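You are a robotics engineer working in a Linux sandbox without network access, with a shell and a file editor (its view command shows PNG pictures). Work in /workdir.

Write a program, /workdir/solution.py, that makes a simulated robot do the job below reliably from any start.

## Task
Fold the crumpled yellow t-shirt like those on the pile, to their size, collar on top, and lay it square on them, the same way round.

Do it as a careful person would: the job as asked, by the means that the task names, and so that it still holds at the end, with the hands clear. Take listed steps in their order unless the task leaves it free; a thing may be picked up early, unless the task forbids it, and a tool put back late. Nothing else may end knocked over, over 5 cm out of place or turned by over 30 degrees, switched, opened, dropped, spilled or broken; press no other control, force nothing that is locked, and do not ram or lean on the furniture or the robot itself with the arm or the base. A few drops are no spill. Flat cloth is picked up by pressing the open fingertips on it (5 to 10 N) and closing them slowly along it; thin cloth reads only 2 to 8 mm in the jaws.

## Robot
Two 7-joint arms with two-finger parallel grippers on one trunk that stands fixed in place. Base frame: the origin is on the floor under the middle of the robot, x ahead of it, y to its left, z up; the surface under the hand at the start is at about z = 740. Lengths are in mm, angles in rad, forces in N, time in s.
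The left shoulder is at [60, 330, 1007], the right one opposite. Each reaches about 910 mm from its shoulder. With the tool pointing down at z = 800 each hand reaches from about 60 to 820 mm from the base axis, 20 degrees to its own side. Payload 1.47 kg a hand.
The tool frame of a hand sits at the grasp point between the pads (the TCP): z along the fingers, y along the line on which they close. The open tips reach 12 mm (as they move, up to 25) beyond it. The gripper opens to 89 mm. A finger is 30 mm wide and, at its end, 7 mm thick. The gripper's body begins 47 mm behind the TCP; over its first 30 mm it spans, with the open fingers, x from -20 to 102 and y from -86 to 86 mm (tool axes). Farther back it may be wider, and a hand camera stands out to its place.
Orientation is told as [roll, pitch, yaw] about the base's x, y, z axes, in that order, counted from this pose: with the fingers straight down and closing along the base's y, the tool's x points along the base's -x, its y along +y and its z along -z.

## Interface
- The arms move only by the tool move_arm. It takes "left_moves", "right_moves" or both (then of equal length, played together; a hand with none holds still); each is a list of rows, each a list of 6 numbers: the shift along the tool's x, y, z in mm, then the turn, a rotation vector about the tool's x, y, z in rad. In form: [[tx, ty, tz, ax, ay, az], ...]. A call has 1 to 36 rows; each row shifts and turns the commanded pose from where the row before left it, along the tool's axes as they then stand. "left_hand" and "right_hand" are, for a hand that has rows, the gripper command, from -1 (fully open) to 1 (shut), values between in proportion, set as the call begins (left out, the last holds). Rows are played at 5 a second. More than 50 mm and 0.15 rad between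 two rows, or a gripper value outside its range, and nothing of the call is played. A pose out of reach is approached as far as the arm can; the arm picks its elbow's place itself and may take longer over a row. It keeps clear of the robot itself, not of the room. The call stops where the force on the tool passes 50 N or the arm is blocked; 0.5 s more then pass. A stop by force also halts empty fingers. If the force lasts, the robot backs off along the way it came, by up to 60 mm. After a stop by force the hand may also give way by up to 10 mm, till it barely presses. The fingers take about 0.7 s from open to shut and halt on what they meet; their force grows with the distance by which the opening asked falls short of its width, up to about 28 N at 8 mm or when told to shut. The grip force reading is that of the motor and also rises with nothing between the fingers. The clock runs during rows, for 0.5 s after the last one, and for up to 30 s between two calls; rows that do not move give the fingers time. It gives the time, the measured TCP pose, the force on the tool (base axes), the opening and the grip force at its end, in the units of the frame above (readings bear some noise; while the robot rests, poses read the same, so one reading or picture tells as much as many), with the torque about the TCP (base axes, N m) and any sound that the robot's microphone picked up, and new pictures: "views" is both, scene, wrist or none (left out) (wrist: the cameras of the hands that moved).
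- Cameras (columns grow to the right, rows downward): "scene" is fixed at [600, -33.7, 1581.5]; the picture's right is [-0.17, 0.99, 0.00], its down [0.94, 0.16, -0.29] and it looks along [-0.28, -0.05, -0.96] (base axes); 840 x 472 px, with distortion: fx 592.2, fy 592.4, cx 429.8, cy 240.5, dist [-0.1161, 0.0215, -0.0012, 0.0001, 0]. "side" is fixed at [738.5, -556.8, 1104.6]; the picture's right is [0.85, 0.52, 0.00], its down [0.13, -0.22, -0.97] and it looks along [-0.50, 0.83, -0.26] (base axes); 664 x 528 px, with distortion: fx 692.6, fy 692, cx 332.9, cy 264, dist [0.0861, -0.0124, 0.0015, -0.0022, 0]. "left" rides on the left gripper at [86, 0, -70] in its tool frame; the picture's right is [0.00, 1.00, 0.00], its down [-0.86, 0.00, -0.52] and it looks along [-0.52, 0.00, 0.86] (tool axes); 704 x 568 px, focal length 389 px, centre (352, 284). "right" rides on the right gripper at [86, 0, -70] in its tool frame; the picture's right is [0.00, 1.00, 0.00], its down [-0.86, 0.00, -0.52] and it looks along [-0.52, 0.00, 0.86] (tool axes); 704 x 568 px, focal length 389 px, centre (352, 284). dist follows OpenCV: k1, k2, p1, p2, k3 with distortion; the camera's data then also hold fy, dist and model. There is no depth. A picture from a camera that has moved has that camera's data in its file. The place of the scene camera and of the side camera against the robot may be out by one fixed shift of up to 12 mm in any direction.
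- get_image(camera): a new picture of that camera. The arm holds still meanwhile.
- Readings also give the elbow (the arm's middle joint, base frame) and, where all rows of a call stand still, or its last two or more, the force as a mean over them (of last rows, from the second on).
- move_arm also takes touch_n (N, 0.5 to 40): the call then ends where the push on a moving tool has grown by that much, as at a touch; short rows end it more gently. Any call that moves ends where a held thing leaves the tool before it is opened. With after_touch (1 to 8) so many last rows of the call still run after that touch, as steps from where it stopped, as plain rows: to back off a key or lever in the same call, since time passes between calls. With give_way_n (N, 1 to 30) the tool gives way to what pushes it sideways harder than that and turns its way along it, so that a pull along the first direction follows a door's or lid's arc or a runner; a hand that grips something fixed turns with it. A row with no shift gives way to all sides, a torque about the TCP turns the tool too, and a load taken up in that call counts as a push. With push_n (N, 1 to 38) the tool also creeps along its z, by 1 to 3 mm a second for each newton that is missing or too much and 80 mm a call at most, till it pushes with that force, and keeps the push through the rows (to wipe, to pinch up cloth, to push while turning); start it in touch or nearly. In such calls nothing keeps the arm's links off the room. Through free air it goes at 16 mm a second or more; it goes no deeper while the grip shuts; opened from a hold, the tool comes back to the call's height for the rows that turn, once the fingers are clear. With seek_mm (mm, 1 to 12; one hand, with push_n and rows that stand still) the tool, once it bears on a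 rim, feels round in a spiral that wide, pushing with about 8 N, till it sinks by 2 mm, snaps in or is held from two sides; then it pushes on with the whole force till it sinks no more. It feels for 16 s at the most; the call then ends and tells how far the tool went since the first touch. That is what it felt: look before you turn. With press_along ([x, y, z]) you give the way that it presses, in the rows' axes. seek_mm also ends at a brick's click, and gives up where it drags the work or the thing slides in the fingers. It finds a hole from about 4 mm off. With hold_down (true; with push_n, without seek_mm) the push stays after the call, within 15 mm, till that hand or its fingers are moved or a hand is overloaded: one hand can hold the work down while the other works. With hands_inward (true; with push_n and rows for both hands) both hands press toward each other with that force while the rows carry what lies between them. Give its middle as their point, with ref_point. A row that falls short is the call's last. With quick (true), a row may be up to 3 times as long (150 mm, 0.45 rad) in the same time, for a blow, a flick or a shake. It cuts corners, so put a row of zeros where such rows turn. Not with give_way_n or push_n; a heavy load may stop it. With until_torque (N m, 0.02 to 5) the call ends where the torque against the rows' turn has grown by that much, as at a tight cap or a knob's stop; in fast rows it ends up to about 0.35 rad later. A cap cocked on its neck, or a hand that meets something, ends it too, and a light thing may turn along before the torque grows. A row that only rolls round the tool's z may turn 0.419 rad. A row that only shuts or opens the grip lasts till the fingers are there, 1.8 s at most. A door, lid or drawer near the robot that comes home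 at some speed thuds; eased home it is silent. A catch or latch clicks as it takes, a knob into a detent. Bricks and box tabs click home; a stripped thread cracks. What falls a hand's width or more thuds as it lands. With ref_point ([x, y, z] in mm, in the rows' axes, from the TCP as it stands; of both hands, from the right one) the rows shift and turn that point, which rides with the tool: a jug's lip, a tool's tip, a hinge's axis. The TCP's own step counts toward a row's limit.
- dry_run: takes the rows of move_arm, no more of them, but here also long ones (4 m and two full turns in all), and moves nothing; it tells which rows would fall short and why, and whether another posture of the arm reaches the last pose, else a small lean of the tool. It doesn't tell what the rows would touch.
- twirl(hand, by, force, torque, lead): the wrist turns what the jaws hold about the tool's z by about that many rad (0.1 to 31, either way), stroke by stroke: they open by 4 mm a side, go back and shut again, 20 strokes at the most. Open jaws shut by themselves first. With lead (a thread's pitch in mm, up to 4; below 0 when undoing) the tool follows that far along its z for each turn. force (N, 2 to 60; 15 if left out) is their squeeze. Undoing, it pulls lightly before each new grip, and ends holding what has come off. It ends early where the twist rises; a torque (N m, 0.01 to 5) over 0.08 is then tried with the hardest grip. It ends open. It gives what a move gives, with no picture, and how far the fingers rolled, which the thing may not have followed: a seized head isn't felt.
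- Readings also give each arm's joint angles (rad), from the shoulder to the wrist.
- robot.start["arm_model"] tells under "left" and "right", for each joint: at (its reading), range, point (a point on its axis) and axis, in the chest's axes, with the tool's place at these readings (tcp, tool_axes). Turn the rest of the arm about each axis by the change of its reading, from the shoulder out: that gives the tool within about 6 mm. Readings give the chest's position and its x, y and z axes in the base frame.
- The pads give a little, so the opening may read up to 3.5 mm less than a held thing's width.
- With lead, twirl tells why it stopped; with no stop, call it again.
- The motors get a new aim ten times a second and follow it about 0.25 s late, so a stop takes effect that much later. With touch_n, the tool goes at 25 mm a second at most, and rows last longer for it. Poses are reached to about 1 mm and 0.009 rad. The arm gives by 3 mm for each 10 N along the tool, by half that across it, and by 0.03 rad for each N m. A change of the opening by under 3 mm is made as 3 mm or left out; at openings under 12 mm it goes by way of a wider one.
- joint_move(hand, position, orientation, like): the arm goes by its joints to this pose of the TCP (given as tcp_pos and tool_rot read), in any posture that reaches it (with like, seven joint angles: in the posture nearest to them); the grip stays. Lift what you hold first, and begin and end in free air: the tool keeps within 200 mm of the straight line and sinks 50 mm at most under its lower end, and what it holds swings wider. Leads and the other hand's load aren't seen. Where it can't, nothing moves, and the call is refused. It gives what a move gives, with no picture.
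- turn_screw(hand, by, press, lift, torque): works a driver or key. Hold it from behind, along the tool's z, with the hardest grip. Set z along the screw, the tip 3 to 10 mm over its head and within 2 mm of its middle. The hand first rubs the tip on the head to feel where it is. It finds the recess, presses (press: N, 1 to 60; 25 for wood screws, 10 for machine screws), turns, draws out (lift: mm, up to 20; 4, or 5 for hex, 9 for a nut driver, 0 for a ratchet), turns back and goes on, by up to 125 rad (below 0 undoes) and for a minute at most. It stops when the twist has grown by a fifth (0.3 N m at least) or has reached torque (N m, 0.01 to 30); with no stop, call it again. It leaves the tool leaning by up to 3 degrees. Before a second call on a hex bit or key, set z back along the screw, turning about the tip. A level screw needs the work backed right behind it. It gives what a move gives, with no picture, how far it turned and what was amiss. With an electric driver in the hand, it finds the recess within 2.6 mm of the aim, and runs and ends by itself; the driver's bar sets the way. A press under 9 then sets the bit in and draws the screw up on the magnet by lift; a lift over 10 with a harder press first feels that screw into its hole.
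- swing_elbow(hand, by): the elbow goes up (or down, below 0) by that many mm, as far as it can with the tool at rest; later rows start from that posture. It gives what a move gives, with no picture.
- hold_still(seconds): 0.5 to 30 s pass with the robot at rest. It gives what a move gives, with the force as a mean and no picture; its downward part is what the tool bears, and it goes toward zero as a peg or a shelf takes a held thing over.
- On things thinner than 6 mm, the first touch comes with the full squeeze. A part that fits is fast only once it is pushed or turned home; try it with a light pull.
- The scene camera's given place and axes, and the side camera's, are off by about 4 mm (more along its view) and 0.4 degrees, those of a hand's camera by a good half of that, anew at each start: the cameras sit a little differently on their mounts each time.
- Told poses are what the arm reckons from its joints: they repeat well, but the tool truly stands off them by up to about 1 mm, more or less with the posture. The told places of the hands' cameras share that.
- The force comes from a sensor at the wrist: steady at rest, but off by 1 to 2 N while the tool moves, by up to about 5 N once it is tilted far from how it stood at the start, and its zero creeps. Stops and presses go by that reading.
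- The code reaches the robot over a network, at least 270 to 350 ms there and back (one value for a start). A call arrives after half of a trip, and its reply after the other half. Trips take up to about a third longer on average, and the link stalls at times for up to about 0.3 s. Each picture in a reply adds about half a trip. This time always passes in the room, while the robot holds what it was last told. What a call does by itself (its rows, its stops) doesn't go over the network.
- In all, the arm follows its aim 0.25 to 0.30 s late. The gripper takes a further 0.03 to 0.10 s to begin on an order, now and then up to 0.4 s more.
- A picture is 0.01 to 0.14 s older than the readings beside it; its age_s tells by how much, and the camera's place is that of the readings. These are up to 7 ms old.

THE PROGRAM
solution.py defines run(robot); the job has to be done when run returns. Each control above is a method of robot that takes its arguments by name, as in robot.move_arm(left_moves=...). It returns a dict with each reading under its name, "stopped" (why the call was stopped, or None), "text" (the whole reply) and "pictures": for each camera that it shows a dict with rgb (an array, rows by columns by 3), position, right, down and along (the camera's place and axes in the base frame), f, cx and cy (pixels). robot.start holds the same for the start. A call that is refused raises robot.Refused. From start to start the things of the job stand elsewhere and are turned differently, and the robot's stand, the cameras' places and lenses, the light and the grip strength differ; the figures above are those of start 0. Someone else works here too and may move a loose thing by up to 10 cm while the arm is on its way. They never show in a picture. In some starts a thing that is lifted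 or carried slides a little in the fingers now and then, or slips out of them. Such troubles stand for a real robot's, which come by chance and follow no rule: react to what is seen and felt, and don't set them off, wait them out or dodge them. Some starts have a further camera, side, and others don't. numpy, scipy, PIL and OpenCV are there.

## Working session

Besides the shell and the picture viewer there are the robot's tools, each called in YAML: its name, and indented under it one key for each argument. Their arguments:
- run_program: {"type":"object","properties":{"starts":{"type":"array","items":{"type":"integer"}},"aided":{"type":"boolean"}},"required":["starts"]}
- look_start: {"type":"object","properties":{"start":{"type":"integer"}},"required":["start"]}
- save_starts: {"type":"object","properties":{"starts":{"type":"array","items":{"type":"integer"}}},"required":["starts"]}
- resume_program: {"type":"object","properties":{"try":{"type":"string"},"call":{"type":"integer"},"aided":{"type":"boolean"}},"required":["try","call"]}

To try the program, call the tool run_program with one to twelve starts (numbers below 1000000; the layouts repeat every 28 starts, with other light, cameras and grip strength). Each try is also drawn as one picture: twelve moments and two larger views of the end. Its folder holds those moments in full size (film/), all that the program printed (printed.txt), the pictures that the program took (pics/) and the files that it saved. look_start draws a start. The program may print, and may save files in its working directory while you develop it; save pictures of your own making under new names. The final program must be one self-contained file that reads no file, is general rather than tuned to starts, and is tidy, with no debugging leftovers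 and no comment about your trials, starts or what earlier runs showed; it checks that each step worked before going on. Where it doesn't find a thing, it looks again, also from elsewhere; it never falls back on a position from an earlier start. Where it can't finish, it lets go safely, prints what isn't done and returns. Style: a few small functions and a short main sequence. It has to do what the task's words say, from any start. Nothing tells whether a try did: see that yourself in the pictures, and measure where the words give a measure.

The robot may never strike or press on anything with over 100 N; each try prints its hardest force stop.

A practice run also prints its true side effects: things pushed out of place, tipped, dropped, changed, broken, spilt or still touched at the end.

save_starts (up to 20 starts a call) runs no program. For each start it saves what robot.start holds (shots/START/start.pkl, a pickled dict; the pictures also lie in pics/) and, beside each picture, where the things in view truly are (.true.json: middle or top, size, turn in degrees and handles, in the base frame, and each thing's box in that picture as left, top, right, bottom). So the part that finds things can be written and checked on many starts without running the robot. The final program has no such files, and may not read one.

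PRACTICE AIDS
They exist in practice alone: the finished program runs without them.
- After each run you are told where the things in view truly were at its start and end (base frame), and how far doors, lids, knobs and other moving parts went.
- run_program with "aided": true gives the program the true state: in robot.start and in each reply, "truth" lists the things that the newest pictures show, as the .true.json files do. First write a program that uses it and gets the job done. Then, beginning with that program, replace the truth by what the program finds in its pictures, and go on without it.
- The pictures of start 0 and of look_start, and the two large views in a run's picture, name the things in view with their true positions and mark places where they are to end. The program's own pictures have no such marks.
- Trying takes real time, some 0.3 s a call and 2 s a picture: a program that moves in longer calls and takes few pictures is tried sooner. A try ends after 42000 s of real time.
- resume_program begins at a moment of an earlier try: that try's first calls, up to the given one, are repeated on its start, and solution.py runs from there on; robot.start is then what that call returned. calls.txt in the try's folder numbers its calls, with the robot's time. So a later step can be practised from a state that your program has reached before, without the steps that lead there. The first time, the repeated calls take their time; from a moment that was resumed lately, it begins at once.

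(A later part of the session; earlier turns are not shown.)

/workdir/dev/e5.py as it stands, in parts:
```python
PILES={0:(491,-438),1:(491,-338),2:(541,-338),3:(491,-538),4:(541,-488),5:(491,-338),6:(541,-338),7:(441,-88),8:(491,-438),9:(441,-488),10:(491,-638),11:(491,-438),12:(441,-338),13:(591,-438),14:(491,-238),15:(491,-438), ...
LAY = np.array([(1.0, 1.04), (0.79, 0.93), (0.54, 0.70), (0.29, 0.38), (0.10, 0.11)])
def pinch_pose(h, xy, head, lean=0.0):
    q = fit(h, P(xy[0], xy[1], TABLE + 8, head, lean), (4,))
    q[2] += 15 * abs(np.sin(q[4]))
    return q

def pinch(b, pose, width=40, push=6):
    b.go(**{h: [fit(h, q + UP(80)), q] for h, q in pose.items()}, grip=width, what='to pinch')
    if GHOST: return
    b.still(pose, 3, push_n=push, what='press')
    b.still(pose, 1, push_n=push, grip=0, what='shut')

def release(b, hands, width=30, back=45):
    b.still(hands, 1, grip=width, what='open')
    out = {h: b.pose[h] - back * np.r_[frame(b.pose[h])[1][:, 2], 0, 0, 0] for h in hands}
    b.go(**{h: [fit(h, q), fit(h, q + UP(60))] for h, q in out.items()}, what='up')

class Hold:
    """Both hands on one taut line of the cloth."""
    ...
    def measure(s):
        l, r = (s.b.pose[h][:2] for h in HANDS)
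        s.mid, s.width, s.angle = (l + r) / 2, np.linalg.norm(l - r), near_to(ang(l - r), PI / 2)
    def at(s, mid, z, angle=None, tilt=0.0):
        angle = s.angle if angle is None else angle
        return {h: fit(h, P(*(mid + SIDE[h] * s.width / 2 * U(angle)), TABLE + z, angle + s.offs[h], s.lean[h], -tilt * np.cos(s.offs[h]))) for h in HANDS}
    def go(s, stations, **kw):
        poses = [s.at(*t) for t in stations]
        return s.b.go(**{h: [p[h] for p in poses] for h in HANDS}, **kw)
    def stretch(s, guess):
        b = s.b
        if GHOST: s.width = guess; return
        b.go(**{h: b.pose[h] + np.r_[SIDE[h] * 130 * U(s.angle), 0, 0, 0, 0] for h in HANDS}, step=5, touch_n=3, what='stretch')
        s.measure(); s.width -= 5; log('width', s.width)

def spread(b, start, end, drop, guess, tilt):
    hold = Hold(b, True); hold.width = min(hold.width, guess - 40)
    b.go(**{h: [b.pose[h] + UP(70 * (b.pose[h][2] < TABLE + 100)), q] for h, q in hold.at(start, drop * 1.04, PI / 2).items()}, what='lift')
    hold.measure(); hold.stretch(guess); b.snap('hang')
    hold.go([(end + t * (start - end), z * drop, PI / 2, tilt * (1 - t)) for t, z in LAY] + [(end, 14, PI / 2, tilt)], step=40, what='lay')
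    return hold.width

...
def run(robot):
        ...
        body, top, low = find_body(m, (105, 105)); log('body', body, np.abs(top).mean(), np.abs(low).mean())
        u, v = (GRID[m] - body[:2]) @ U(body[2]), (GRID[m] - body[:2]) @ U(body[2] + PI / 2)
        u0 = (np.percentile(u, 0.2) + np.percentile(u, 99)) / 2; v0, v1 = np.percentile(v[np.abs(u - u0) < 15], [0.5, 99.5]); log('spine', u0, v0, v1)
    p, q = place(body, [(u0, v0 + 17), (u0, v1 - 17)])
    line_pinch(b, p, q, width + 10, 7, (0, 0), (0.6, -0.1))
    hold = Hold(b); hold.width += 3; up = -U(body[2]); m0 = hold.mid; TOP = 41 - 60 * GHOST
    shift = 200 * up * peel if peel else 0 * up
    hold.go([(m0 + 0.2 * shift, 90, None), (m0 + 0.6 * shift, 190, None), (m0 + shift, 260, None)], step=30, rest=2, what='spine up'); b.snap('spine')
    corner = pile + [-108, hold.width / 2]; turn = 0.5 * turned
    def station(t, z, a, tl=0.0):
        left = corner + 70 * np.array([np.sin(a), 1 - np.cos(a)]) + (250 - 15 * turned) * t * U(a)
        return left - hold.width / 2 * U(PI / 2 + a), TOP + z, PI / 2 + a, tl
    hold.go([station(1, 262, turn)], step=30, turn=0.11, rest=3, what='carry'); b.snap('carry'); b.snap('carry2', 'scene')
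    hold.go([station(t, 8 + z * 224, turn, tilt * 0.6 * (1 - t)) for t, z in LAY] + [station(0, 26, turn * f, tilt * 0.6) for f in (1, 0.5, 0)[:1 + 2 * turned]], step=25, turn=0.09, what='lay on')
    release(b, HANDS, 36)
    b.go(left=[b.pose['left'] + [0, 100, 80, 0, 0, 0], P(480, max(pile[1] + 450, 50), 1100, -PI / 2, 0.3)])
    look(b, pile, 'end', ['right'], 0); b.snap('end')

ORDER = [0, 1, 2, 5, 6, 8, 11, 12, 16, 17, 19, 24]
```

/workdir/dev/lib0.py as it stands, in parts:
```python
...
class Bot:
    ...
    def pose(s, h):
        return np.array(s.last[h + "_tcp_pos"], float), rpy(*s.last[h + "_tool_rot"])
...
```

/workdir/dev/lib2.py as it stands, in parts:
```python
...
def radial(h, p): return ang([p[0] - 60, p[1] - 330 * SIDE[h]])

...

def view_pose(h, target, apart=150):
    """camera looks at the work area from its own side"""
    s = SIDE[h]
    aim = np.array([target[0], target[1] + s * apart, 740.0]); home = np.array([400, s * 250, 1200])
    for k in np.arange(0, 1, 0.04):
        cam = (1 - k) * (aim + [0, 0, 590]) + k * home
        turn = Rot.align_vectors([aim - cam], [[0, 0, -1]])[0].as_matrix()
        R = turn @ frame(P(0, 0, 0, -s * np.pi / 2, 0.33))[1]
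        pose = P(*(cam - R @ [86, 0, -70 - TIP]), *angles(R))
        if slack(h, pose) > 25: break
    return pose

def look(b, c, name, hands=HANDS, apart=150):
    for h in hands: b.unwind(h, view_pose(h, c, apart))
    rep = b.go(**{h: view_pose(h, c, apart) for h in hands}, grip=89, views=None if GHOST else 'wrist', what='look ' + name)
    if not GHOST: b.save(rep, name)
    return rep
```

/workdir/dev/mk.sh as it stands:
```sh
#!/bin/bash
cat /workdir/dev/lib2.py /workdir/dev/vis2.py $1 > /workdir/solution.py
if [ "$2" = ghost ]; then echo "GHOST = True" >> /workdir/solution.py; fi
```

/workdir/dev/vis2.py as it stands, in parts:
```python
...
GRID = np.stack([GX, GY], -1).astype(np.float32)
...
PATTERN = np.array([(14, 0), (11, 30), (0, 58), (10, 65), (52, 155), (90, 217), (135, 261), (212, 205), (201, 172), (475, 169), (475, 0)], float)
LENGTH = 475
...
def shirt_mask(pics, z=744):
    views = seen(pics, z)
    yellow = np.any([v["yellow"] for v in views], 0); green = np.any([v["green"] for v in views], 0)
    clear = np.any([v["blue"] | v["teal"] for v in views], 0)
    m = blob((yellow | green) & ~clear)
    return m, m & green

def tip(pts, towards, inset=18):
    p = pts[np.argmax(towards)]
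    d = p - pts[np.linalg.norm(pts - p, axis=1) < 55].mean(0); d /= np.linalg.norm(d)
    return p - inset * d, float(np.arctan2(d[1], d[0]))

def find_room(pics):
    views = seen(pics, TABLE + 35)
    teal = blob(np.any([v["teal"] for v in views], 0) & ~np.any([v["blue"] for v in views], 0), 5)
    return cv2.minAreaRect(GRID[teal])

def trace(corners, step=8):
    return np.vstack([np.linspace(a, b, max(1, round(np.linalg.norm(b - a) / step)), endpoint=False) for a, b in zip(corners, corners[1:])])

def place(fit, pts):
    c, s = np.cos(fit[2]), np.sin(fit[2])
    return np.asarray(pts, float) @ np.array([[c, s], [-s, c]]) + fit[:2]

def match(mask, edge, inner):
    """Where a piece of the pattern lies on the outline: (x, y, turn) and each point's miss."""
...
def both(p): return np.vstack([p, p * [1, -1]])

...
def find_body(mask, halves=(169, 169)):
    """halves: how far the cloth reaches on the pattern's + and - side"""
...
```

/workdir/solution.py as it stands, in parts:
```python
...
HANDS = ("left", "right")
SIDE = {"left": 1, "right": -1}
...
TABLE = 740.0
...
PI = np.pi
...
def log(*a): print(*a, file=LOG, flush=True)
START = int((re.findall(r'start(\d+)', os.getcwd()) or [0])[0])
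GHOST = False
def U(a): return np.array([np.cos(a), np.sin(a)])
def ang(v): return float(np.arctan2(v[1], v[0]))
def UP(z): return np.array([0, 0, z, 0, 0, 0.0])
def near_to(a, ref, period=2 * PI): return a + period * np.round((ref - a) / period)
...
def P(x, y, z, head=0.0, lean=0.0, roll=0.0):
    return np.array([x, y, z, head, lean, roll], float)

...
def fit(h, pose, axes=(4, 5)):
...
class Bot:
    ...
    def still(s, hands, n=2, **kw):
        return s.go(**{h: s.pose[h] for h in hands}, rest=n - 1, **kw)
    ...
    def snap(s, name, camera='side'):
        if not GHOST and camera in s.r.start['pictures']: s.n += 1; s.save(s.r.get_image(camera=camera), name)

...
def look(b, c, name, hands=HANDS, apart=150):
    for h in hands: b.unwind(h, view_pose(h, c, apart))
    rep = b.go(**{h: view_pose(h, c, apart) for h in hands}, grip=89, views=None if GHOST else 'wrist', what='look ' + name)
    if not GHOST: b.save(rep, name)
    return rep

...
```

```bash
cd /workdir
cat >> dev/vis2.py <<'E'

def find_hem(mask, start=300):
    edge = trace(np.array([(start, 169), (LENGTH, 169), (LENGTH, -169), (start, -169)], float), 12)
    f, miss = match(mask, edge, both(np.array([(start - 60., 120), (420, 100)])))
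    return f, np.minimum(np.abs(miss), 20).mean()

def find_top(mask, reach=190):
    half = np.vstack([PATTERN[:5], [52 + (reach - 155) * 0.613, reach]])
    f, miss = match(mask, trace(np.vstack([half[:0:-1] * [1, -1], half]), 6), both(np.array([(80., 60), (160, 100)])))
    return f, np.minimum(np.abs(miss), 20).mean()
E
python3 - <<'E'
s=open('/workdir/dev/e5.py').read()
a=s.index('def pinch(b'); b=s.index('def release')
s=s[:a]+'''def pinch(b, pose, width=40, push=6):
    b.go(**{h: [fit(h, q + UP(80)), q] for h, q in pose.items()}, grip=width, what='to pinch')
    if GHOST: return True
    for _ in range(3):
        rep = b.still(pose, 3, push_n=push, what='press')
        if all(rep[h + '_ft_force'][2] > 0.5 * push for h in pose): break
    rep = b.still(pose, 1, push_n=push, grip=0, what='shut')
    return all(rep[h + '_opening'] > 1 for h in pose)

'''+s[b:]
s=s[:s.index('def spread')]+'''def hang(b, start, drop, guess):
    hold = Hold(b, True); hold.width = min(hold.width, guess - 40)
    b.go(**{h: [b.pose[h] + UP(70 * (b.pose[h][2] < TABLE + 100)), q] for h, q in hold.at(start, drop * 1.04, PI / 2).items()}, what='lift')
    hold.measure(); hold.stretch(guess)
    return hold

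def lay(hold, start, end, drop, tilt=0.0):
    hold.go([(end + t * (start - end), z * drop, PI / 2, tilt * (1 - t)) for t, z in LAY] + [(end, 14, PI / 2, tilt)], step=40, what='lay')

def outline(b, c, name, hands=HANDS, apart=150):
    rep = look(b, c, name, hands, apart)
    if GHOST: return None, None
    m, g = shirt_mask(rep['pictures']); log('area', m.sum() * 4, 'green', g.sum() * 4)
    return m, g

def line_pinch(b, p, q, width, push=6, heads=(-PI / 2, PI / 2), lean=(0, 0)):
    a = ang(p - q)
    return pinch(b, {h: pinch_pose(h, xy, near_to(a, ref, PI), l) for h, xy, ref, l in zip(HANDS, (p, q), heads, lean)}, width, push)

def fold_side(b, body, s, half, tilt, width, sweep):
    far, close = place(body, [(10 + (half - 65) * 0.467 + 17, s * half), (LENGTH - 17, s * half)])
    p, q = (far, close) if far[1] > 0 else (close, far)
    for h in HANDS: b.go(**{h: P(*(p if h == 'left' else q) + [0, 60 * SIDE[h]], 1000, 0, 0)}, what='over')
    if not line_pinch(b, p, q, width, heads=(0, 0)): return False
    hold = Hold(b); hold.width += 3
    out = s * U(body[2] + PI / 2); t = -tilt * np.sign(out @ U(hold.angle - PI / 2)); m = hold.mid
    hold.go([(m - 30 * out, 75, None, 0), (m - 110 * out, 160, None, t / 2), (m - 185 * out, 165, None, t)], step=35, rest=1, what='fold up'); b.snap('tent')
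    hold.go([(m - 140 * out, 140, None, t), (m - 75 * out, 70, None, t), (m - 30 * out, 24, None, t), (m - 8 * out, 17, None, t)], step=25, what='fold down')
    if sweep:
        b.still(HANDS, 1, grip=26, what='open')
        hold.go([(m + 45 * out, 15, None, t), (m + 55 * out, 90, None, t)], step=25, what='sweep')
    else: release(b, HANDS)
    return True

def take_sleeves(b, pts, near, yc, extra):
    first = tip(pts, np.linalg.norm(pts - pts.mean(0), axis=1) + 0.1 * pts[:, 1]) if not GHOST else (np.array(b.truth['yellow']['own_corners'][3][:2]), 1.5)
    b.go(right=P(380, min(yc - 400, -300), 1100, 0.8, 0.2))
    if not pinch(b, {'left': pinch_pose('left', first[0], near_to(first[1], 0))}): return False
    a = 0.6; p0 = np.array([max(near + 80, 320), yc - 120]); p1 = p0 + 560 * U(a)
    b.go(left=[b.pose['left'] + UP(100), fit('left', P(*p0, 740 + 600, extra - 0.1, 1.0))], rest=2, what='lift')
    b.go(left=[fit('left', P(*(p0 + t * (p1 - p0)), 740 + z, a * t + extra, 1.0)) for t, z in ((0.33, 555), (0.66, 480), (1, 385))], step=40, what='drag')
    m, _ = outline(b, p1 - 230 * U(a), 'tail', ['right'], 40)
    if not GHOST: pts = GRID[m]
    tail = (p1 - 230 * U(a), a + PI) if GHOST else tip(pts, pts @ U(a + PI + 0.6))
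    return pinch(b, {'right': pinch_pose('right', tail[0], near_to(tail[1], 0.8, PI))})

def run(robot):
    global TABLE
    b = Bot(robot); k = ORDER.index(START) if START in ORDER else START
    way = k % 3; extra = 0.4 * (k // 6); tilt = (0.0, 0.5)[k % 2]; width = 30; sweep = k // 2 % 2; peel = k // 3 % 2; turned = START in (0, 6, 8, 11, 16, 19)
    log('variant', dict(way=way, extra=extra, tilt=tilt, width=width, sweep=sweep, peel=peel, turned=turned))
    m, _ = shirt_mask(robot.start['pictures'])
    rep = look(b, (520, GRID[m].mean(0)[1] - 100), 'start')
    if GHOST: pile = np.array(PILES[START % 28], float); TABLE = 830
    else: rect = find_room(rep['pictures']); pile = np.array(rect[0]); log(rect); m = shirt_mask(rep['pictures'])[0]
    near = pile[0] - 251; yc = float(np.clip(0, pile[1] + 410, pile[1] + 550)); x0 = max(near + 60, 300); c = (x0 + 240, yc)
    for attempt in range(2):
        if take_sleeves(b, GRID[m], near, yc, extra):
            if way == 2:
                start = np.array([min(x0 + 410, 740), yc]); hold = hang(b, start, 350, 470); lay(hold, start, np.array([x0 + 10, yc]), 350, 0.1)
            else:
                start = np.array([x0 + 170 * way, yc]); hold = hang(b, start, 360, 470); b.snap('hang')
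                hold.go([(start + [x, 0], z, PI / 2) for x, z in ((84, 326), (184, 245), (278, 140))], step=40, what='lay'); b.snap('ridge')
                hold.go([(start + [x, 0], z, PI / 2) for x, z in ((262, 100), (220, 52), (165, 14))], step=30, what='tent')
        release(b, HANDS)
        m, g = outline(b, c, 'laid')
        if GHOST: hem = np.array([start[0] + 475, yc, PI]) if way < 2 else np.array([x0 - 120, yc, 0]); top = np.array([start[0] + 290, yc, PI]); break
        (hem, hem_miss), (top, top_miss) = find_hem(m, 370), find_top(m); log('hem', hem, hem_miss, 'top', top, top_miss)
        if (hem_miss < 6 if way else top_miss < 6): break
    else: return
    if way == 0:
        p, q = place(top, [(48, -112), (48, 112)])
        if not line_pinch(b, p, q, 34): return
        hold = Hold(b); hold.width += 3; end = np.array([start[0] + 465, yc])
        hold.go([(hold.mid + [30, 0], 42, None), (end - [35, 0], 42, PI / 2), (end, 14, PI / 2)], step=30, what='pull')
    else:
        p, q = sorted(place(hem, [(LENGTH - 17, -150), (LENGTH - 17, 150)]), key=lambda p: -p[1])
        if not line_pinch(b, p, q, 34): return
        hold = Hold(b); hold.width += 3; end = np.array([x0 + 15, yc])
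        if way == 1: hold.go([(hold.mid - [20, 0], 35, None), (end + [-25, 0], 35, PI / 2), (end - [50, 0], 14, PI / 2)], step=30, what='pull')
        else:
            start = np.array([x0 + 450, yc]); hold.go([(hold.mid - [120, 0], 200, None), (start - [60, 0], 490, PI / 2), (start, 490, PI / 2)], rest=2, what='hem up'); b.snap('hang')
            lay(hold, start, end, 440)
    release(b, HANDS)
    m, g = outline(b, c, 'flat')
    if GHOST: body = np.array([x0 + 490, yc, PI])
    else:
        body, top, low = find_body(m); log('body', body, np.abs(top).mean(), np.abs(low).mean())
        if np.abs(top).mean() > 15 or np.abs(low).mean() > 12 or np.cos(body[2]) > -0.9: return
    if not fold_side(b, body, -1, 103, tilt, width, sweep): return
    m, g = outline(b, c, 'fold1')
    if not GHOST:
        body, top, low = find_body(m, (169, 105)); log('body', body, np.abs(top).mean(), np.abs(low).mean())
    if not fold_side(b, body, 1, 103, tilt, width, sweep): return
    m, g = outline(b, c, 'fold2')
    u0, v0, v1 = LENGTH / 2, -105, 105
    if not GHOST:
        body, top, low = find_body(m, (105, 105)); log('body', body, np.abs(top).mean(), np.abs(low).mean())
        u, v = (GRID[m] - body[:2]) @ U(body[2]), (GRID[m] - body[:2]) @ U(body[2] + PI / 2)
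        u0 = (np.percentile(u, 0.2) + np.percentile(u, 99)) / 2; v0, v1 = np.percentile(v[np.abs(u - u0) < 15], [0.5, 99.5]); log('spine', u0, v0, v1)
    p, q = sorted(place(body, [(u0, v0 + 17), (u0, v1 - 17)]), key=lambda p: -p[1])
    b.go(right=P(q[0], q[1] - 120, 1000, -PI / 2, 0))
    if not line_pinch(b, p, q, 40, 7, (-PI / 2, -PI / 2), (0.6, -0.1)): return
    hold = Hold(b); hold.width += 3; m0 = hold.mid; TOP = 41 - 60 * GHOST
    shift = np.array([150.0 * peel, 0])
    hold.go([(m0 + 0.2 * shift, 90, None), (m0 + 0.6 * shift, 190, None), (m0 + shift, 300, None)], step=30, rest=2, what='spine up'); b.snap('spine')
'''+s[s.index('    corner = pile'):]
s=s.replace("station(1, 262, turn)","station(1, 262, turn)")
open('/workdir/dev/e6.py','w').write(s)
E
dev/mk.sh dev/e6.py ghost; python3 -c "
import ast;ast.parse(open('solution.py').read())"
cat > dev/bang.sh <<'E'
for d in /workdir/runs/$1_*; do grep -B1 -E '^ +!' $d/log.txt | grep -v '^--' | sed -E 's/F\[[^]]*\] o[0-9.]+//g; s/real=[0-9]+//' | cut -c1-${3:-250} | head -${2:-4} | sed "s/^/${d##*start}: /"; done
E
chmod +x dev/bang.sh
```

```text
(no output)
```

run_program:
  starts: [0,1,2,11,16,17]
  aided: true

```text
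start 0: the program ran to its end; ended at 149 s after 43 calls; force stops 0; side effects: none; picture: runs/010_start0/film.png
truly, at the start (base frame, mm): yellow t-shirt middle [562.0, -3.0, 766.0], its own corners (two of the hem, then the upper outer ends) [[510.0, -34.0, 746.0], [530.0, 16.0, 742.0], [576.0, -35.0, 741.0], [540.0, 141.0, 747.0]], the middle of its top edge [596.0, 40.0, 742.0], 20% lying open
truly, at the end (base frame, mm): yellow t-shirt middle [562.0, -3.0, 766.0], its own corners (two of the hem, then the upper outer ends) [[510.0, -34.0, 746.0], [530.0, 16.0, 742.0], [576.0, -35.0, 741.0], [540.0, 141.0, 747.0]], the middle of its top edge [596.0, 40.0, 742.0], 20% lying open

start 1: the program ran to its end; ended at 155 s after 45 calls; force stops 0; side effects: none; picture: runs/010_start1/film.png
truly, at the start (base frame, mm): yellow t-shirt middle [471.0, 67.0, 766.0], its own corners (two of the hem, then the upper outer ends) [[419.0, 37.0, 746.0], [439.0, 87.0, 742.0], [485.0, 35.0, 741.0], [450.0, 211.0, 747.0]], the middle of its top edge [506.0, 110.0, 742.0], 20% lying open; folded teal t-shirt middle [491.0, -338.0, 771.0], turned -89.0 degrees; folded grey t-shirt middle [489.0, -346.0, 750.0], turned -91.0 degrees
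truly, at the end (base frame, mm): yellow t-shirt middle [471.0, 67.0, 766.0], its own corners (two of the hem, then the upper outer ends) [[419.0, 37.0, 746.0], [439.0, 87.0, 742.0], [485.0, 35.0, 741.0], [450.0, 211.0, 747.0]], the middle of its top edge [506.0, 110.0, 742.0], 20% lying open

start 2: the program ran to its end; ended at 157 s after 45 calls; force stops 0; side effects: none; picture: runs/010_start2/film.png
truly, at the start (base frame, mm): yellow t-shirt middle [632.0, 141.0, 766.0], its own corners (two of the hem, then the upper outer ends) [[574.0, 125.0, 746.0], [606.0, 168.0, 742.0], [638.0, 107.0, 741.0], [648.0, 287.0, 747.0]], the middle of its top edge [676.0, 175.0, 742.0], 21% lying open; folded teal t-shirt middle [541.0, -338.0, 771.0], turned -89.0 degrees; folded grey t-shirt middle [539.0, -346.0, 750.0], turned -91.0 degrees
truly, at the end (base frame, mm): yellow t-shirt middle [632.0, 141.0, 766.0], its own corners (two of the hem, then the upper outer ends) [[574.0, 125.0, 746.0], [606.0, 168.0, 742.0], [638.0, 107.0, 741.0], [648.0, 287.0, 747.0]], the middle of its top edge [676.0, 175.0, 742.0], 21% lying open

start 11: the program ran to its end; ended at 152 s after 45 calls; force stops 0; side effects: none; picture: runs/010_start11/film.png
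truly, at the start (base frame, mm): yellow t-shirt middle [583.0, -15.0, 766.0], its own corners (two of the hem, then the upper outer ends) [[525.0, -28.0, 746.0], [559.0, 13.0, 742.0], [588.0, -49.0, 741.0], [606.0, 130.0, 747.0]], the middle of its top edge [629.0, 17.0, 742.0], 20% lying open; folded teal t-shirt middle [491.0, -438.0, 771.0], turned -89.0 degrees; folded grey t-shirt middle [489.0, -446.0, 750.0], turned -91.0 degrees
truly, at the end (base frame, mm): yellow t-shirt middle [583.0, -15.0, 766.0], its own corners (two of the hem, then the upper outer ends) [[525.0, -28.0, 746.0], [559.0, 13.0, 742.0], [588.0, -49.0, 741.0], [606.0, 130.0, 747.0]], the middle of its top edge [629.0, 17.0, 742.0], 20% lying open

start 16: the program ran to its end; ended at 150 s after 44 calls; force stops 0; side effects: none; picture: runs/010_start16/film.png
truly, at the start (base frame, mm): yellow t-shirt middle [561.0, 4.0, 766.0], its own corners (two of the hem, then the upper outer ends) [[502.0, -1.0, 746.0], [541.0, 35.0, 742.0], [560.0, -31.0, 741.0], [604.0, 144.0, 747.0]], the middle of its top edge [611.0, 28.0, 742.0], 20% lying open; folded teal t-shirt middle [541.0, -388.0, 771.0], turned -89.0 degrees
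truly, at the end (base frame, mm): yellow t-shirt middle [561.0, 4.0, 766.0], its own corners (two of the hem, then the upper outer ends) [[502.0, -1.0, 746.0], [541.0, 35.0, 742.0], [560.0, -31.0, 741.0], [604.0, 144.0, 747.0]], the middle of its top edge [611.0, 28.0, 742.0], 20% lying open

start 17: the program ran to its end; ended at 149 s after 47 calls; force stops 0; side effects: none; picture: runs/010_start17/film.png
truly, at the start (base frame, mm): yellow t-shirt middle [553.0, 94.0, 766.0], its own corners (two of the hem, then the upper outer ends) [[509.0, 54.0, 746.0], [518.0, 107.0, 742.0], [574.0, 66.0, 741.0], [503.0, 231.0, 747.0]], the middle of its top edge [578.0, 144.0, 742.0], 20% lying open; folded teal t-shirt middle [441.0, -388.0, 771.0], turned -89.0 degrees; folded grey t-shirt middle [439.0, -396.0, 750.0], turned -91.0 degrees
truly, at the end (base frame, mm): yellow t-shirt middle [553.0, 94.0, 766.0], its own corners (two of the hem, then the upper outer ends) [[509.0, 54.0, 746.0], [518.0, 107.0, 742.0], [574.0, 66.0, 741.0], [503.0, 231.0, 747.0]], the middle of its top edge [578.0, 144.0, 742.0], 20% lying open
```

```bash
cd /workdir; dev/bang.sh 010 6 330
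```

```text
0: [7] to pinch t=26.0  | r [573, -39, 1146] [1.42, 0.34, -0.04]  J[0.738, 0.251, -0.429, 1.25, 0.387, 1.464, -1.098]
0:       ! right hand out of reach, approached as far as the arm can: row 2 (row 2: the arm would meet the other arm; short by 21.0 mm and 0.07 rad)
0: [8] lift t=28.1  | l [782, 196, 1126] [0.6, 1.01, 0.0]  J[0.639, 0.469, -0.342, 1.312, -0.84, 0.911, 1.351] | r [549, -50, 1151] [1.43, 0.32, -0.04]  J[0.766, 0.173, -0.422, 1.323, 0.33, 1.475, -1.084]
0:       ! left hand out of reach, approached as far as the arm can: row 2 (row 2: the arm would meet the other arm; short by 39.0 mm and 0.122 rad)
0: [29] to pinch t=97.4  | l [332, -81, 953] [0.0, -0.01, -0.01]  J[0.52, 0.075, 0.475, 1.93, -0.026, 1.138, 1.009] | r [746, -122, 947] [0.0, 0.18, 0.04]  J[0.571, 0.84, -0.546, 0.937, 0.417, 1.276, 0.133]
0:       ! left hand out of reach, approached as far as the arm can: row 2 (row 2: the arm would meet the other arm; short by 6.0 mm and 0.0 rad)
1: [8] to pinch t=28.8  | r [573, 31, 1134] [1.38, 0.37, -0.05]  J[0.429, 0.314, 0.11, 1.203, 0.218, 1.347, -0.874]
1:       ! right hand out of reach, approached as far as the arm can: row 2 (row 2: the arm would meet the other arm; short by 7.0 mm and 0.017 rad)
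1: [21] over t=72.3  | r [369, 70, 1039] [0.29, 0.07, -0.0]  J[0.705, 0.044, 0.234, 1.724, -0.056, 1.326, 0.663]
1:       ! right hand out of reach, approached as far as the arm can: row 11 (row 11: the arm would meet the other arm; short by 12.0 mm and 0.052 rad)
1: [22] to pinch t=75.9  | l [745, 175, 838] [-0.0, 0.0, 0.0]  J[0.066, 1.047, 0.386, 0.785, -0.34, 1.356, 0.339] | r [332, 175, 838] [-0.0, 0.0, 0.0]  J[0.85, 0.463, 0.264, 1.747, -0.14, 0.949, 1.164]
1:       ! the right wrist leant on something, up to 5 N
11: [8] to pinch t=27.7  | r [571, -44, 1153] [1.45, 0.35, -0.05]  J[0.058, 0.244, 0.408, 1.244, 0.178, 1.443, -1.014]
11:       ! right hand out of reach, approached as far as the arm can: row 2 (row 2: the arm would meet the other arm; short by 29.0 mm and 0.105 rad)
11: [9] lift t=31.0  | l [760, 195, 1129] [1.03, 1.07, -0.23]  J[0.991, 1.541, -2.224, 1.026, 1.089, 1.395, 1.042] | r [546, -54, 1159] [1.46, 0.32, -0.04]  J[0.042, 0.162, 0.408, 1.318, 0.19, 1.47, -1.028]
11:       ! left hand out of reach, approached as far as the arm can: row 2 (row 2: the arm would meet the other arm; short by 22.0 mm and 0.052 rad)
11: [10] lay t=32.9  | l [749, 196, 1129] [1.05, 1.04, -0.22]  J[1.014, 1.529, -2.215, 1.054, 1.082, 1.419, 1.023] | r [533, -69, 1158] [1.47, 0.29, -0.04]  J[0.024, 0.11, 0.398, 1.368, 0.194, 1.491, -1.054]
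11:       ! left hand out of reach, approached as far as the arm can: row 1 (row 1: the arm would meet the other arm; short by 22.0 mm and 0.07 rad)
16: [7] to pinch t=25.4  | r [610, -24, 1135] [1.39, 0.39, -0.08]  J[0.735, 0.351, -0.469, 1.182, 0.466, 1.396, -1.121]
16:       ! right hand out of reach, approached as far as the arm can: row 2 (row 2: the arm would meet the other arm; short by 13.0 mm and 0.052 rad)
16: [8] lift t=27.4  | l [831, 218, 1126] [1.01, 1.11, -0.54]  J[0.654, 0.766, -0.497, 0.986, -0.841, 1.009, 2.04] | r [623, -35, 1140] [1.41, 0.37, -0.13]  J[0.723, 0.363, -0.475, 1.152, 0.442, 1.391, -1.154]
16:       ! left hand out of reach, approached as far as the arm can: row 2 (row 2: the arm would meet the other arm; short by 10.0 mm and 0.087 rad)
16: [20] over t=69.4  | r [402, 37, 1020] [0.17, 0.03, -0.01]  J[2.075, 0.792, -1.761, 1.702, 0.763, 1.581, 0.105]
16:       ! right hand out of reach, approached as far as the arm can: row 12 (row 12: the arm would meet the other arm; short by 12.0 mm and 0.052 rad)
17: [9] to pinch t=29.8  | r [571, -26, 1160] [1.47, 0.37, -0.05]  J[0.253, 0.265, 0.201, 1.183, 0.237, 1.464, -1.033]
17:       ! right hand out of reach, approached as far as the arm can: row 2 (row 2: the arm would meet the other arm; short by 33.0 mm and 0.122 rad)
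17: [10] lift t=33.1  | l [761, 216, 1128] [1.02, 1.05, -0.15]  J[1.11, 1.065, -1.471, 1.098, 0.176, 1.114, 1.269] | r [547, -36, 1162] [1.48, 0.34, -0.04]  J[0.248, 0.187, 0.199, 1.269, 0.236, 1.482, -1.038]
17:       ! left hand out of reach, approached as far as the arm can: row 2 (row 2: the arm would meet the other arm; short by 22.0 mm and 0.052 rad)
17: [11] lay t=34.5  | l [742, 217, 1130] [1.05, 1.0, -0.14]  J[1.147, 1.021, -1.471, 1.127, 0.176, 1.162, 1.255] | r [531, -52, 1164] [1.49, 0.31, -0.04]  J[0.237, 0.124, 0.194, 1.333, 0.227, 1.497, -1.061]
17:       ! left hand out of reach, approached as far as the arm can: row 1 (row 1: the arm would meet the other arm; short by 15.0 mm and 0.052 rad)
2: [21] over t=74.6  | r [400, 90, 1019] [0.15, 0.04, 0.0]  J[1.379, 0.215, -0.543, 1.593, 0.091, 1.335, 0.679]
2:       ! right hand out of reach, approached as far as the arm can: row 12 (row 12: the arm would meet the other arm; short by 7.0 mm and 0.035 rad)
2: [30] to pinch t=104.0  | l [382, -16, 935] [-0.0, 0.01, 0.0]  J[-1.745, -0.021, 2.564, 2.042, 0.009, 1.08, 0.815] | r [796, -30, 924] [0.0, 0.43, 0.03]  J[0.705, 0.997, -0.62, 0.867, 0.436, 0.972, 0.276]
2:       ! left hand out of reach, approached as far as the arm can: row 3 (row 3: the arm would meet the other arm; short by 24.0 mm and 0.0 rad)
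2: [34] sweep t=113.4  | l [381, -13, 847] [-0.0, 0.01, 0.0]  J[-1.714, -0.147, 2.522, 2.187, 0.108, 0.836, 0.738] | r [798, -40, 846] [0.0, 0.44, 0.0]  J[0.73, 1.059, -0.609, 0.99, 0.442, 0.812, 0.258]
2:       ! left hand out of reach, approached as far as the arm can: row 1 (row 1: the arm would meet the other arm; short by 13.0 mm and 0.0 rad)
```

```bash
cd /workdir; python3 - <<'E'
s=open('dev/lib2.py').read()
s=s.replace("def view_pose(h, target, apart=150):","def view_pose(h, target, apart=150, lean=0.33):").replace("-s * np.pi / 2, 0.33))[1]","-s * np.pi / 2, lean))[1]")
s=s.replace("hands=HANDS, apart=150):","hands=HANDS, apart=150, lean=0.33):").replace("view_pose(h, c, apart)","view_pose(h, c, apart, lean)")
open('dev/lib2.py','w').write(s)
s=open('dev/e6.py').read()
def rep(a,b):
    global s
    assert a in s, a
    s=s.replace(a,b)
rep("def hang(b, start, drop, guess):","A = 0.75; ACROSS = A + PI / 2\ndef hang(b, start, drop, guess):")
rep("drop * 1.04, PI / 2)","drop * 1.04, ACROSS)")
rep("z * drop, PI / 2, tilt * (1 - t)) for t, z in LAY] + [(end, 14, PI / 2, tilt)]","z * drop, ACROSS, tilt * (1 - t)) for t, z in LAY] + [(end, 14, ACROSS, tilt)]")
rep("hands=HANDS, apart=150):\n    rep = look(b, c, name, hands, apart)","hands=HANDS, apart=150, lean=0.33):\n    rep = look(b, c, name, hands, apart, lean)")
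rep("""    p, q = (far, close) if far[1] > 0 else (close, far)
    for h in HANDS: b.go(**{h: P(*(p if h == 'left' else q) + [0, 60 * SIDE[h]], 1000, 0, 0)}, what='over')
    if not line_pinch(b, p, q, width, heads=(0, 0)): return False""","    if not line_pinch(b, far, close, width, heads=(A, A)): return False")
rep("a * t + extra, 1.0)) for t, z in ((0.33, 555), (0.66, 480), (1, 385))]","a * t + extra, l)) for t, z, l in ((0.33, 555, 1), (0.66, 480, 1), (1, 370, 0.8))]")
rep("['right'], 40)","['right'], 230, 0.6)")
rep("    return pinch(b, {'right': pinch_pose('right', tail[0], near_to(tail[1], 0.8, PI))})","""    q = pinch_pose('right', tail[0], near_to(tail[1], 0.8, PI), 0.25)
    b.go(right=q + [-40, -130, 130, 0, 0, 0], what='come')
    return pinch(b, {'right': q})""")
rep("yc = float(np.clip(0, pile[1] + 410, pile[1] + 550)); x0 = max(near + 60, 300); c = (x0 + 240, yc)","yc = float(np.clip(0, pile[1] + 460, pile[1] + 550)); c = np.array([max(near + 305, 545), yc]); ax = U(A)")
rep("take_sleeves(b, GRID[m], near, yc, extra)","take_sleeves(b, GRID[m], near, yc - 50, extra)")
rep("start = np.array([min(x0 + 410, 740), yc]); hold = hang(b, start, 350, 470); lay(hold, start, np.array([x0 + 10, yc]), 350, 0.1)","start = c + 150 * ax; hold = hang(b, start, 350, 470); lay(hold, start, c - 190 * ax, 350, 0.1)")
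rep("start = np.array([x0 + 170 * way, yc]);","start = c + (150 * way - 245) * ax;")
s=s.replace("(start + [x, 0], z, PI / 2)","(start + x * ax, z, ACROSS)")
rep("hem = np.array([start[0] + 475, yc, PI]) if way < 2 else np.array([x0 - 120, yc, 0]); top = np.array([start[0] + 290, yc, PI]); break","hem = np.r_[start + 475 * ax, A + PI] if way < 2 else np.r_[c - 320 * ax, A]; top = np.r_[start + 290 * ax, A + PI]; break")
rep("if not line_pinch(b, p, q, 34): return\n        hold = Hold(b); hold.width += 3; end = np.array([start[0] + 465, yc])","if not line_pinch(b, p, q, 34, heads=(A - PI / 2, A - PI / 2), lean=(0.3, 0)): return\n        hold = Hold(b); hold.width += 3; end = start + 460 * ax")
rep("[(hold.mid + [30, 0], 42, None), (end - [35, 0], 42, PI / 2), (end, 14, PI / 2)]","[(hold.mid + 30 * ax, 42, None), (end - 35 * ax, 42, ACROSS), (end, 14, ACROSS)]")
rep("if not line_pinch(b, p, q, 34): return\n        hold = Hold(b); hold.width += 3; end = np.array([x0 + 15, yc])","if not line_pinch(b, p, q, 34, heads=(A - PI / 2, A + PI / 2 * (1 if way == 1 else -1))): return\n        hold = Hold(b); hold.width += 3; end = c - 235 * ax")
rep("[(hold.mid - [20, 0], 35, None), (end + [-25, 0], 35, PI / 2), (end - [50, 0], 14, PI / 2)]","[(hold.mid - 20 * ax, 35, None), (end + 15 * ax, 35, ACROSS), (end - 15 * ax, 14, ACROSS)]")
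rep("start = np.array([x0 + 450, yc]); hold.go([(hold.mid - [120, 0], 200, None), (start - [60, 0], 490, PI / 2), (start, 490, PI / 2)]","start = c + 140 * ax; hold.go([(hold.mid - 120 * ax, 200, None), (start - 60 * ax, 490, ACROSS), (start, 490, ACROSS)]")
rep("body = np.array([x0 + 490, yc, PI])","body = np.r_[c + 237 * ax, A + PI]")
rep("np.cos(body[2]) > -0.9","np.cos(body[2] - A) > -0.9")
rep("1000, -PI / 2, 0))","1000, A - PI / 2, 0))")
rep("(-PI / 2, -PI / 2), (0.6, -0.1)","(A - PI / 2, A - PI / 2), (0.6, -0.1)")
rep("shift = np.array([150.0 * peel, 0])","shift = 150.0 * peel * ax")
open('dev/e6.py','w').write(s)
E
dev/mk.sh dev/e6.py ghost; python3 -c "
import ast;ast.parse(open('solution.py').read())"
```

```text
(no output)
```

run_program:
  starts: [0,1,2,11,16,17]
  aided: true

```text
start 0: the program ran to its end; ended at 146 s after 41 calls; force stops 0; side effects: none; picture: runs/011_start0/film.png
truly, at the start (base frame, mm): yellow t-shirt middle [562.0, -3.0, 766.0], its own corners (two of the hem, then the upper outer ends) [[510.0, -34.0, 746.0], [530.0, 16.0, 742.0], [576.0, -35.0, 741.0], [540.0, 141.0, 747.0]], the middle of its top edge [596.0, 40.0, 742.0], 20% lying open
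truly, at the end (base frame, mm): yellow t-shirt middle [562.0, -3.0, 766.0], its own corners (two of the hem, then the upper outer ends) [[510.0, -34.0, 746.0], [530.0, 16.0, 742.0], [576.0, -35.0, 741.0], [540.0, 141.0, 747.0]], the middle of its top edge [596.0, 40.0, 742.0], 20% lying open

start 1: the program ran to its end; ended at 141 s after 41 calls; force stops 0; side effects: none; picture: runs/011_start1/film.png
truly, at the start (base frame, mm): yellow t-shirt middle [471.0, 67.0, 766.0], its own corners (two of the hem, then the upper outer ends) [[419.0, 37.0, 746.0], [439.0, 87.0, 742.0], [485.0, 35.0, 741.0], [450.0, 211.0, 747.0]], the middle of its top edge [506.0, 110.0, 742.0], 20% lying open; folded teal t-shirt middle [491.0, -338.0, 771.0], turned -89.0 degrees; folded grey t-shirt middle [489.0, -346.0, 750.0], turned -91.0 degrees
truly, at the end (base frame, mm): yellow t-shirt middle [471.0, 67.0, 766.0], its own corners (two of the hem, then the upper outer ends) [[419.0, 37.0, 746.0], [439.0, 87.0, 742.0], [485.0, 35.0, 741.0], [450.0, 211.0, 747.0]], the middle of its top edge [506.0, 110.0, 742.0], 20% lying open

start 2: the program ran to its end; ended at 156 s after 43 calls; force stops 0; side effects: none; picture: runs/011_start2/film.png
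truly, at the start (base frame, mm): yellow t-shirt middle [632.0, 141.0, 766.0], its own corners (two of the hem, then the upper outer ends) [[574.0, 125.0, 746.0], [606.0, 168.0, 742.0], [638.0, 107.0, 741.0], [648.0, 287.0, 747.0]], the middle of its top edge [676.0, 175.0, 742.0], 21% lying open; folded teal t-shirt middle [541.0, -338.0, 771.0], turned -89.0 degrees; folded grey t-shirt middle [539.0, -346.0, 750.0], turned -91.0 degrees
truly, at the end (base frame, mm): yellow t-shirt middle [632.0, 141.0, 766.0], its own corners (two of the hem, then the upper outer ends) [[574.0, 125.0, 746.0], [606.0, 168.0, 742.0], [638.0, 107.0, 741.0], [648.0, 287.0, 747.0]], the middle of its top edge [676.0, 175.0, 742.0], 21% lying open

start 11: the program ran to its end; ended at 155 s after 42 calls; force stops 0; side effects: none; picture: runs/011_start11/film.png
truly, at the start (base frame, mm): yellow t-shirt middle [583.0, -15.0, 766.0], its own corners (two of the hem, then the upper outer ends) [[525.0, -28.0, 746.0], [559.0, 13.0, 742.0], [588.0, -49.0, 741.0], [606.0, 130.0, 747.0]], the middle of its top edge [629.0, 17.0, 742.0], 20% lying open; folded teal t-shirt middle [491.0, -438.0, 771.0], turned -89.0 degrees; folded grey t-shirt middle [489.0, -446.0, 750.0], turned -91.0 degrees
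truly, at the end (base frame, mm): yellow t-shirt middle [583.0, -15.0, 766.0], its own corners (two of the hem, then the upper outer ends) [[525.0, -28.0, 746.0], [559.0, 13.0, 742.0], [588.0, -49.0, 741.0], [606.0, 130.0, 747.0]], the middle of its top edge [629.0, 17.0, 742.0], 20% lying open

start 16: the program ran to its end; ended at 149 s after 42 calls; force stops 0; side effects: none; picture: runs/011_start16/film.png
truly, at the start (base frame, mm): yellow t-shirt middle [561.0, 4.0, 766.0], its own corners (two of the hem, then the upper outer ends) [[502.0, -1.0, 746.0], [541.0, 35.0, 742.0], [560.0, -31.0, 741.0], [604.0, 144.0, 747.0]], the middle of its top edge [611.0, 28.0, 742.0], 20% lying open; folded teal t-shirt middle [541.0, -388.0, 771.0], turned -89.0 degrees
truly, at the end (base frame, mm): yellow t-shirt middle [561.0, 4.0, 766.0], its own corners (two of the hem, then the upper outer ends) [[502.0, -1.0, 746.0], [541.0, 35.0, 742.0], [560.0, -31.0, 741.0], [604.0, 144.0, 747.0]], the middle of its top edge [611.0, 28.0, 742.0], 20% lying open

start 17: the program ran to its end; ended at 147 s after 43 calls; force stops 0; side effects: none; picture: runs/011_start17/film.png
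truly, at the start (base frame, mm): yellow t-shirt middle [553.0, 94.0, 766.0], its own corners (two of the hem, then the upper outer ends) [[509.0, 54.0, 746.0], [518.0, 107.0, 742.0], [574.0, 66.0, 741.0], [503.0, 231.0, 747.0]], the middle of its top edge [578.0, 144.0, 742.0], 20% lying open; folded teal t-shirt middle [441.0, -388.0, 771.0], turned -89.0 degrees; folded grey t-shirt middle [439.0, -396.0, 750.0], turned -91.0 degrees
truly, at the end (base frame, mm): yellow t-shirt middle [553.0, 94.0, 766.0], its own corners (two of the hem, then the upper outer ends) [[509.0, 54.0, 746.0], [518.0, 107.0, 742.0], [574.0, 66.0, 741.0], [503.0, 231.0, 747.0]], the middle of its top edge [578.0, 144.0, 742.0], 20% lying open
```

```bash
cd /workdir; dev/bang.sh 011 4 300
```

```text
11: [9] to pinch t=31.8  | r [587, 24, 927] [0.6, 0.25, 0.0]  J[0.293, 0.391, 0.347, 1.674, -0.171, 0.857, 0.098]
11:       ! right hand out of reach, approached as far as the arm can: row 4 (row 4: the arm would meet the other arm; short by 17.0 mm and 0.0 rad)
11: [10] lift t=33.6  | l [782, 169, 1110] [1.0, 0.92, -0.32]  J[0.702, 0.688, -0.415, 1.002, -0.67, 1.155, 1.756] | r [587, 23, 929] [0.6, 0.25, 0.0]  J[0.291, 0.389, 0.349, 1.676, -0.169, 0.857, 0.096]
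11:       ! right hand out of reach, approached as far as the arm can: row 1 (row 1: the arm would meet the other arm; short by 33.0 mm and 0.0 rad)
16: [8] to pinch t=29.7  | r [636, 67, 931] [0.6, 0.25, 0.0]  J[1.086, 0.724, -0.735, 1.292, 0.548, 1.056, -0.269]
16:       ! right hand out of reach, approached as far as the arm can: row 4 (row 4: the arm would meet the other arm; short by 24.0 mm and 0.0 rad)
16: [9] lift t=31.7  | l [820, 222, 1113] [1.08, 0.9, -0.49]  J[0.592, 0.705, -0.421, 0.998, -0.661, 1.019, 1.88] | r [636, 67, 931] [0.6, 0.25, 0.0]  J[1.086, 0.724, -0.735, 1.292, 0.548, 1.056, -0.271]
16:       ! right hand out of reach, approached as far as the arm can: row 2 (row 2: the arm would meet the other arm; short by 18.0 mm and 0.122 rad)
17: [11] lift t=35.6  | l [337, 12, 1195] [2.19, 0.09, -0.02]  J[0.695, 0.047, 0.187, 1.223, -0.037, 1.962, 3.06] | r [455, -160, 1184] [2.2, 0.02, -0.0]  J[0.162, -0.047, 0.22, 1.386, 0.031, 1.805, -1.81]
17:       ! left hand out of reach, approached as far as the arm can: row 15 (row 15: joint 7 at its end (1 is at the shoulder); short by 16.0 mm and 0.052 rad)
```

```bash
cd /workdir; python3 - <<'E'
s=open('dev/lib2.py').read()
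s=s.replace("10, 32)\n","10, 32)\n    pose[3] = np.clip(pose[3], radial(h, pose) - 2.85, radial(h, pose) + 2.85)\n")
open('dev/lib2.py','w').write(s)
s=open('dev/e6.py').read()
s=s.replace("a * t + extra, l)) for t, z, l in ((0.33, 555, 1), (0.66, 480, 1), (1, 370, 0.8))]","hd, l)) for t, z, hd, l in ((0.33, 555, 0.2 + extra, 1), (0.66, 480, 0.4 + extra, 1), (1, 370, 0.2, 0.85))]")
open('dev/e6.py','w').write(s)
E
dev/mk.sh dev/e6.py
```

```text
(no output)
```

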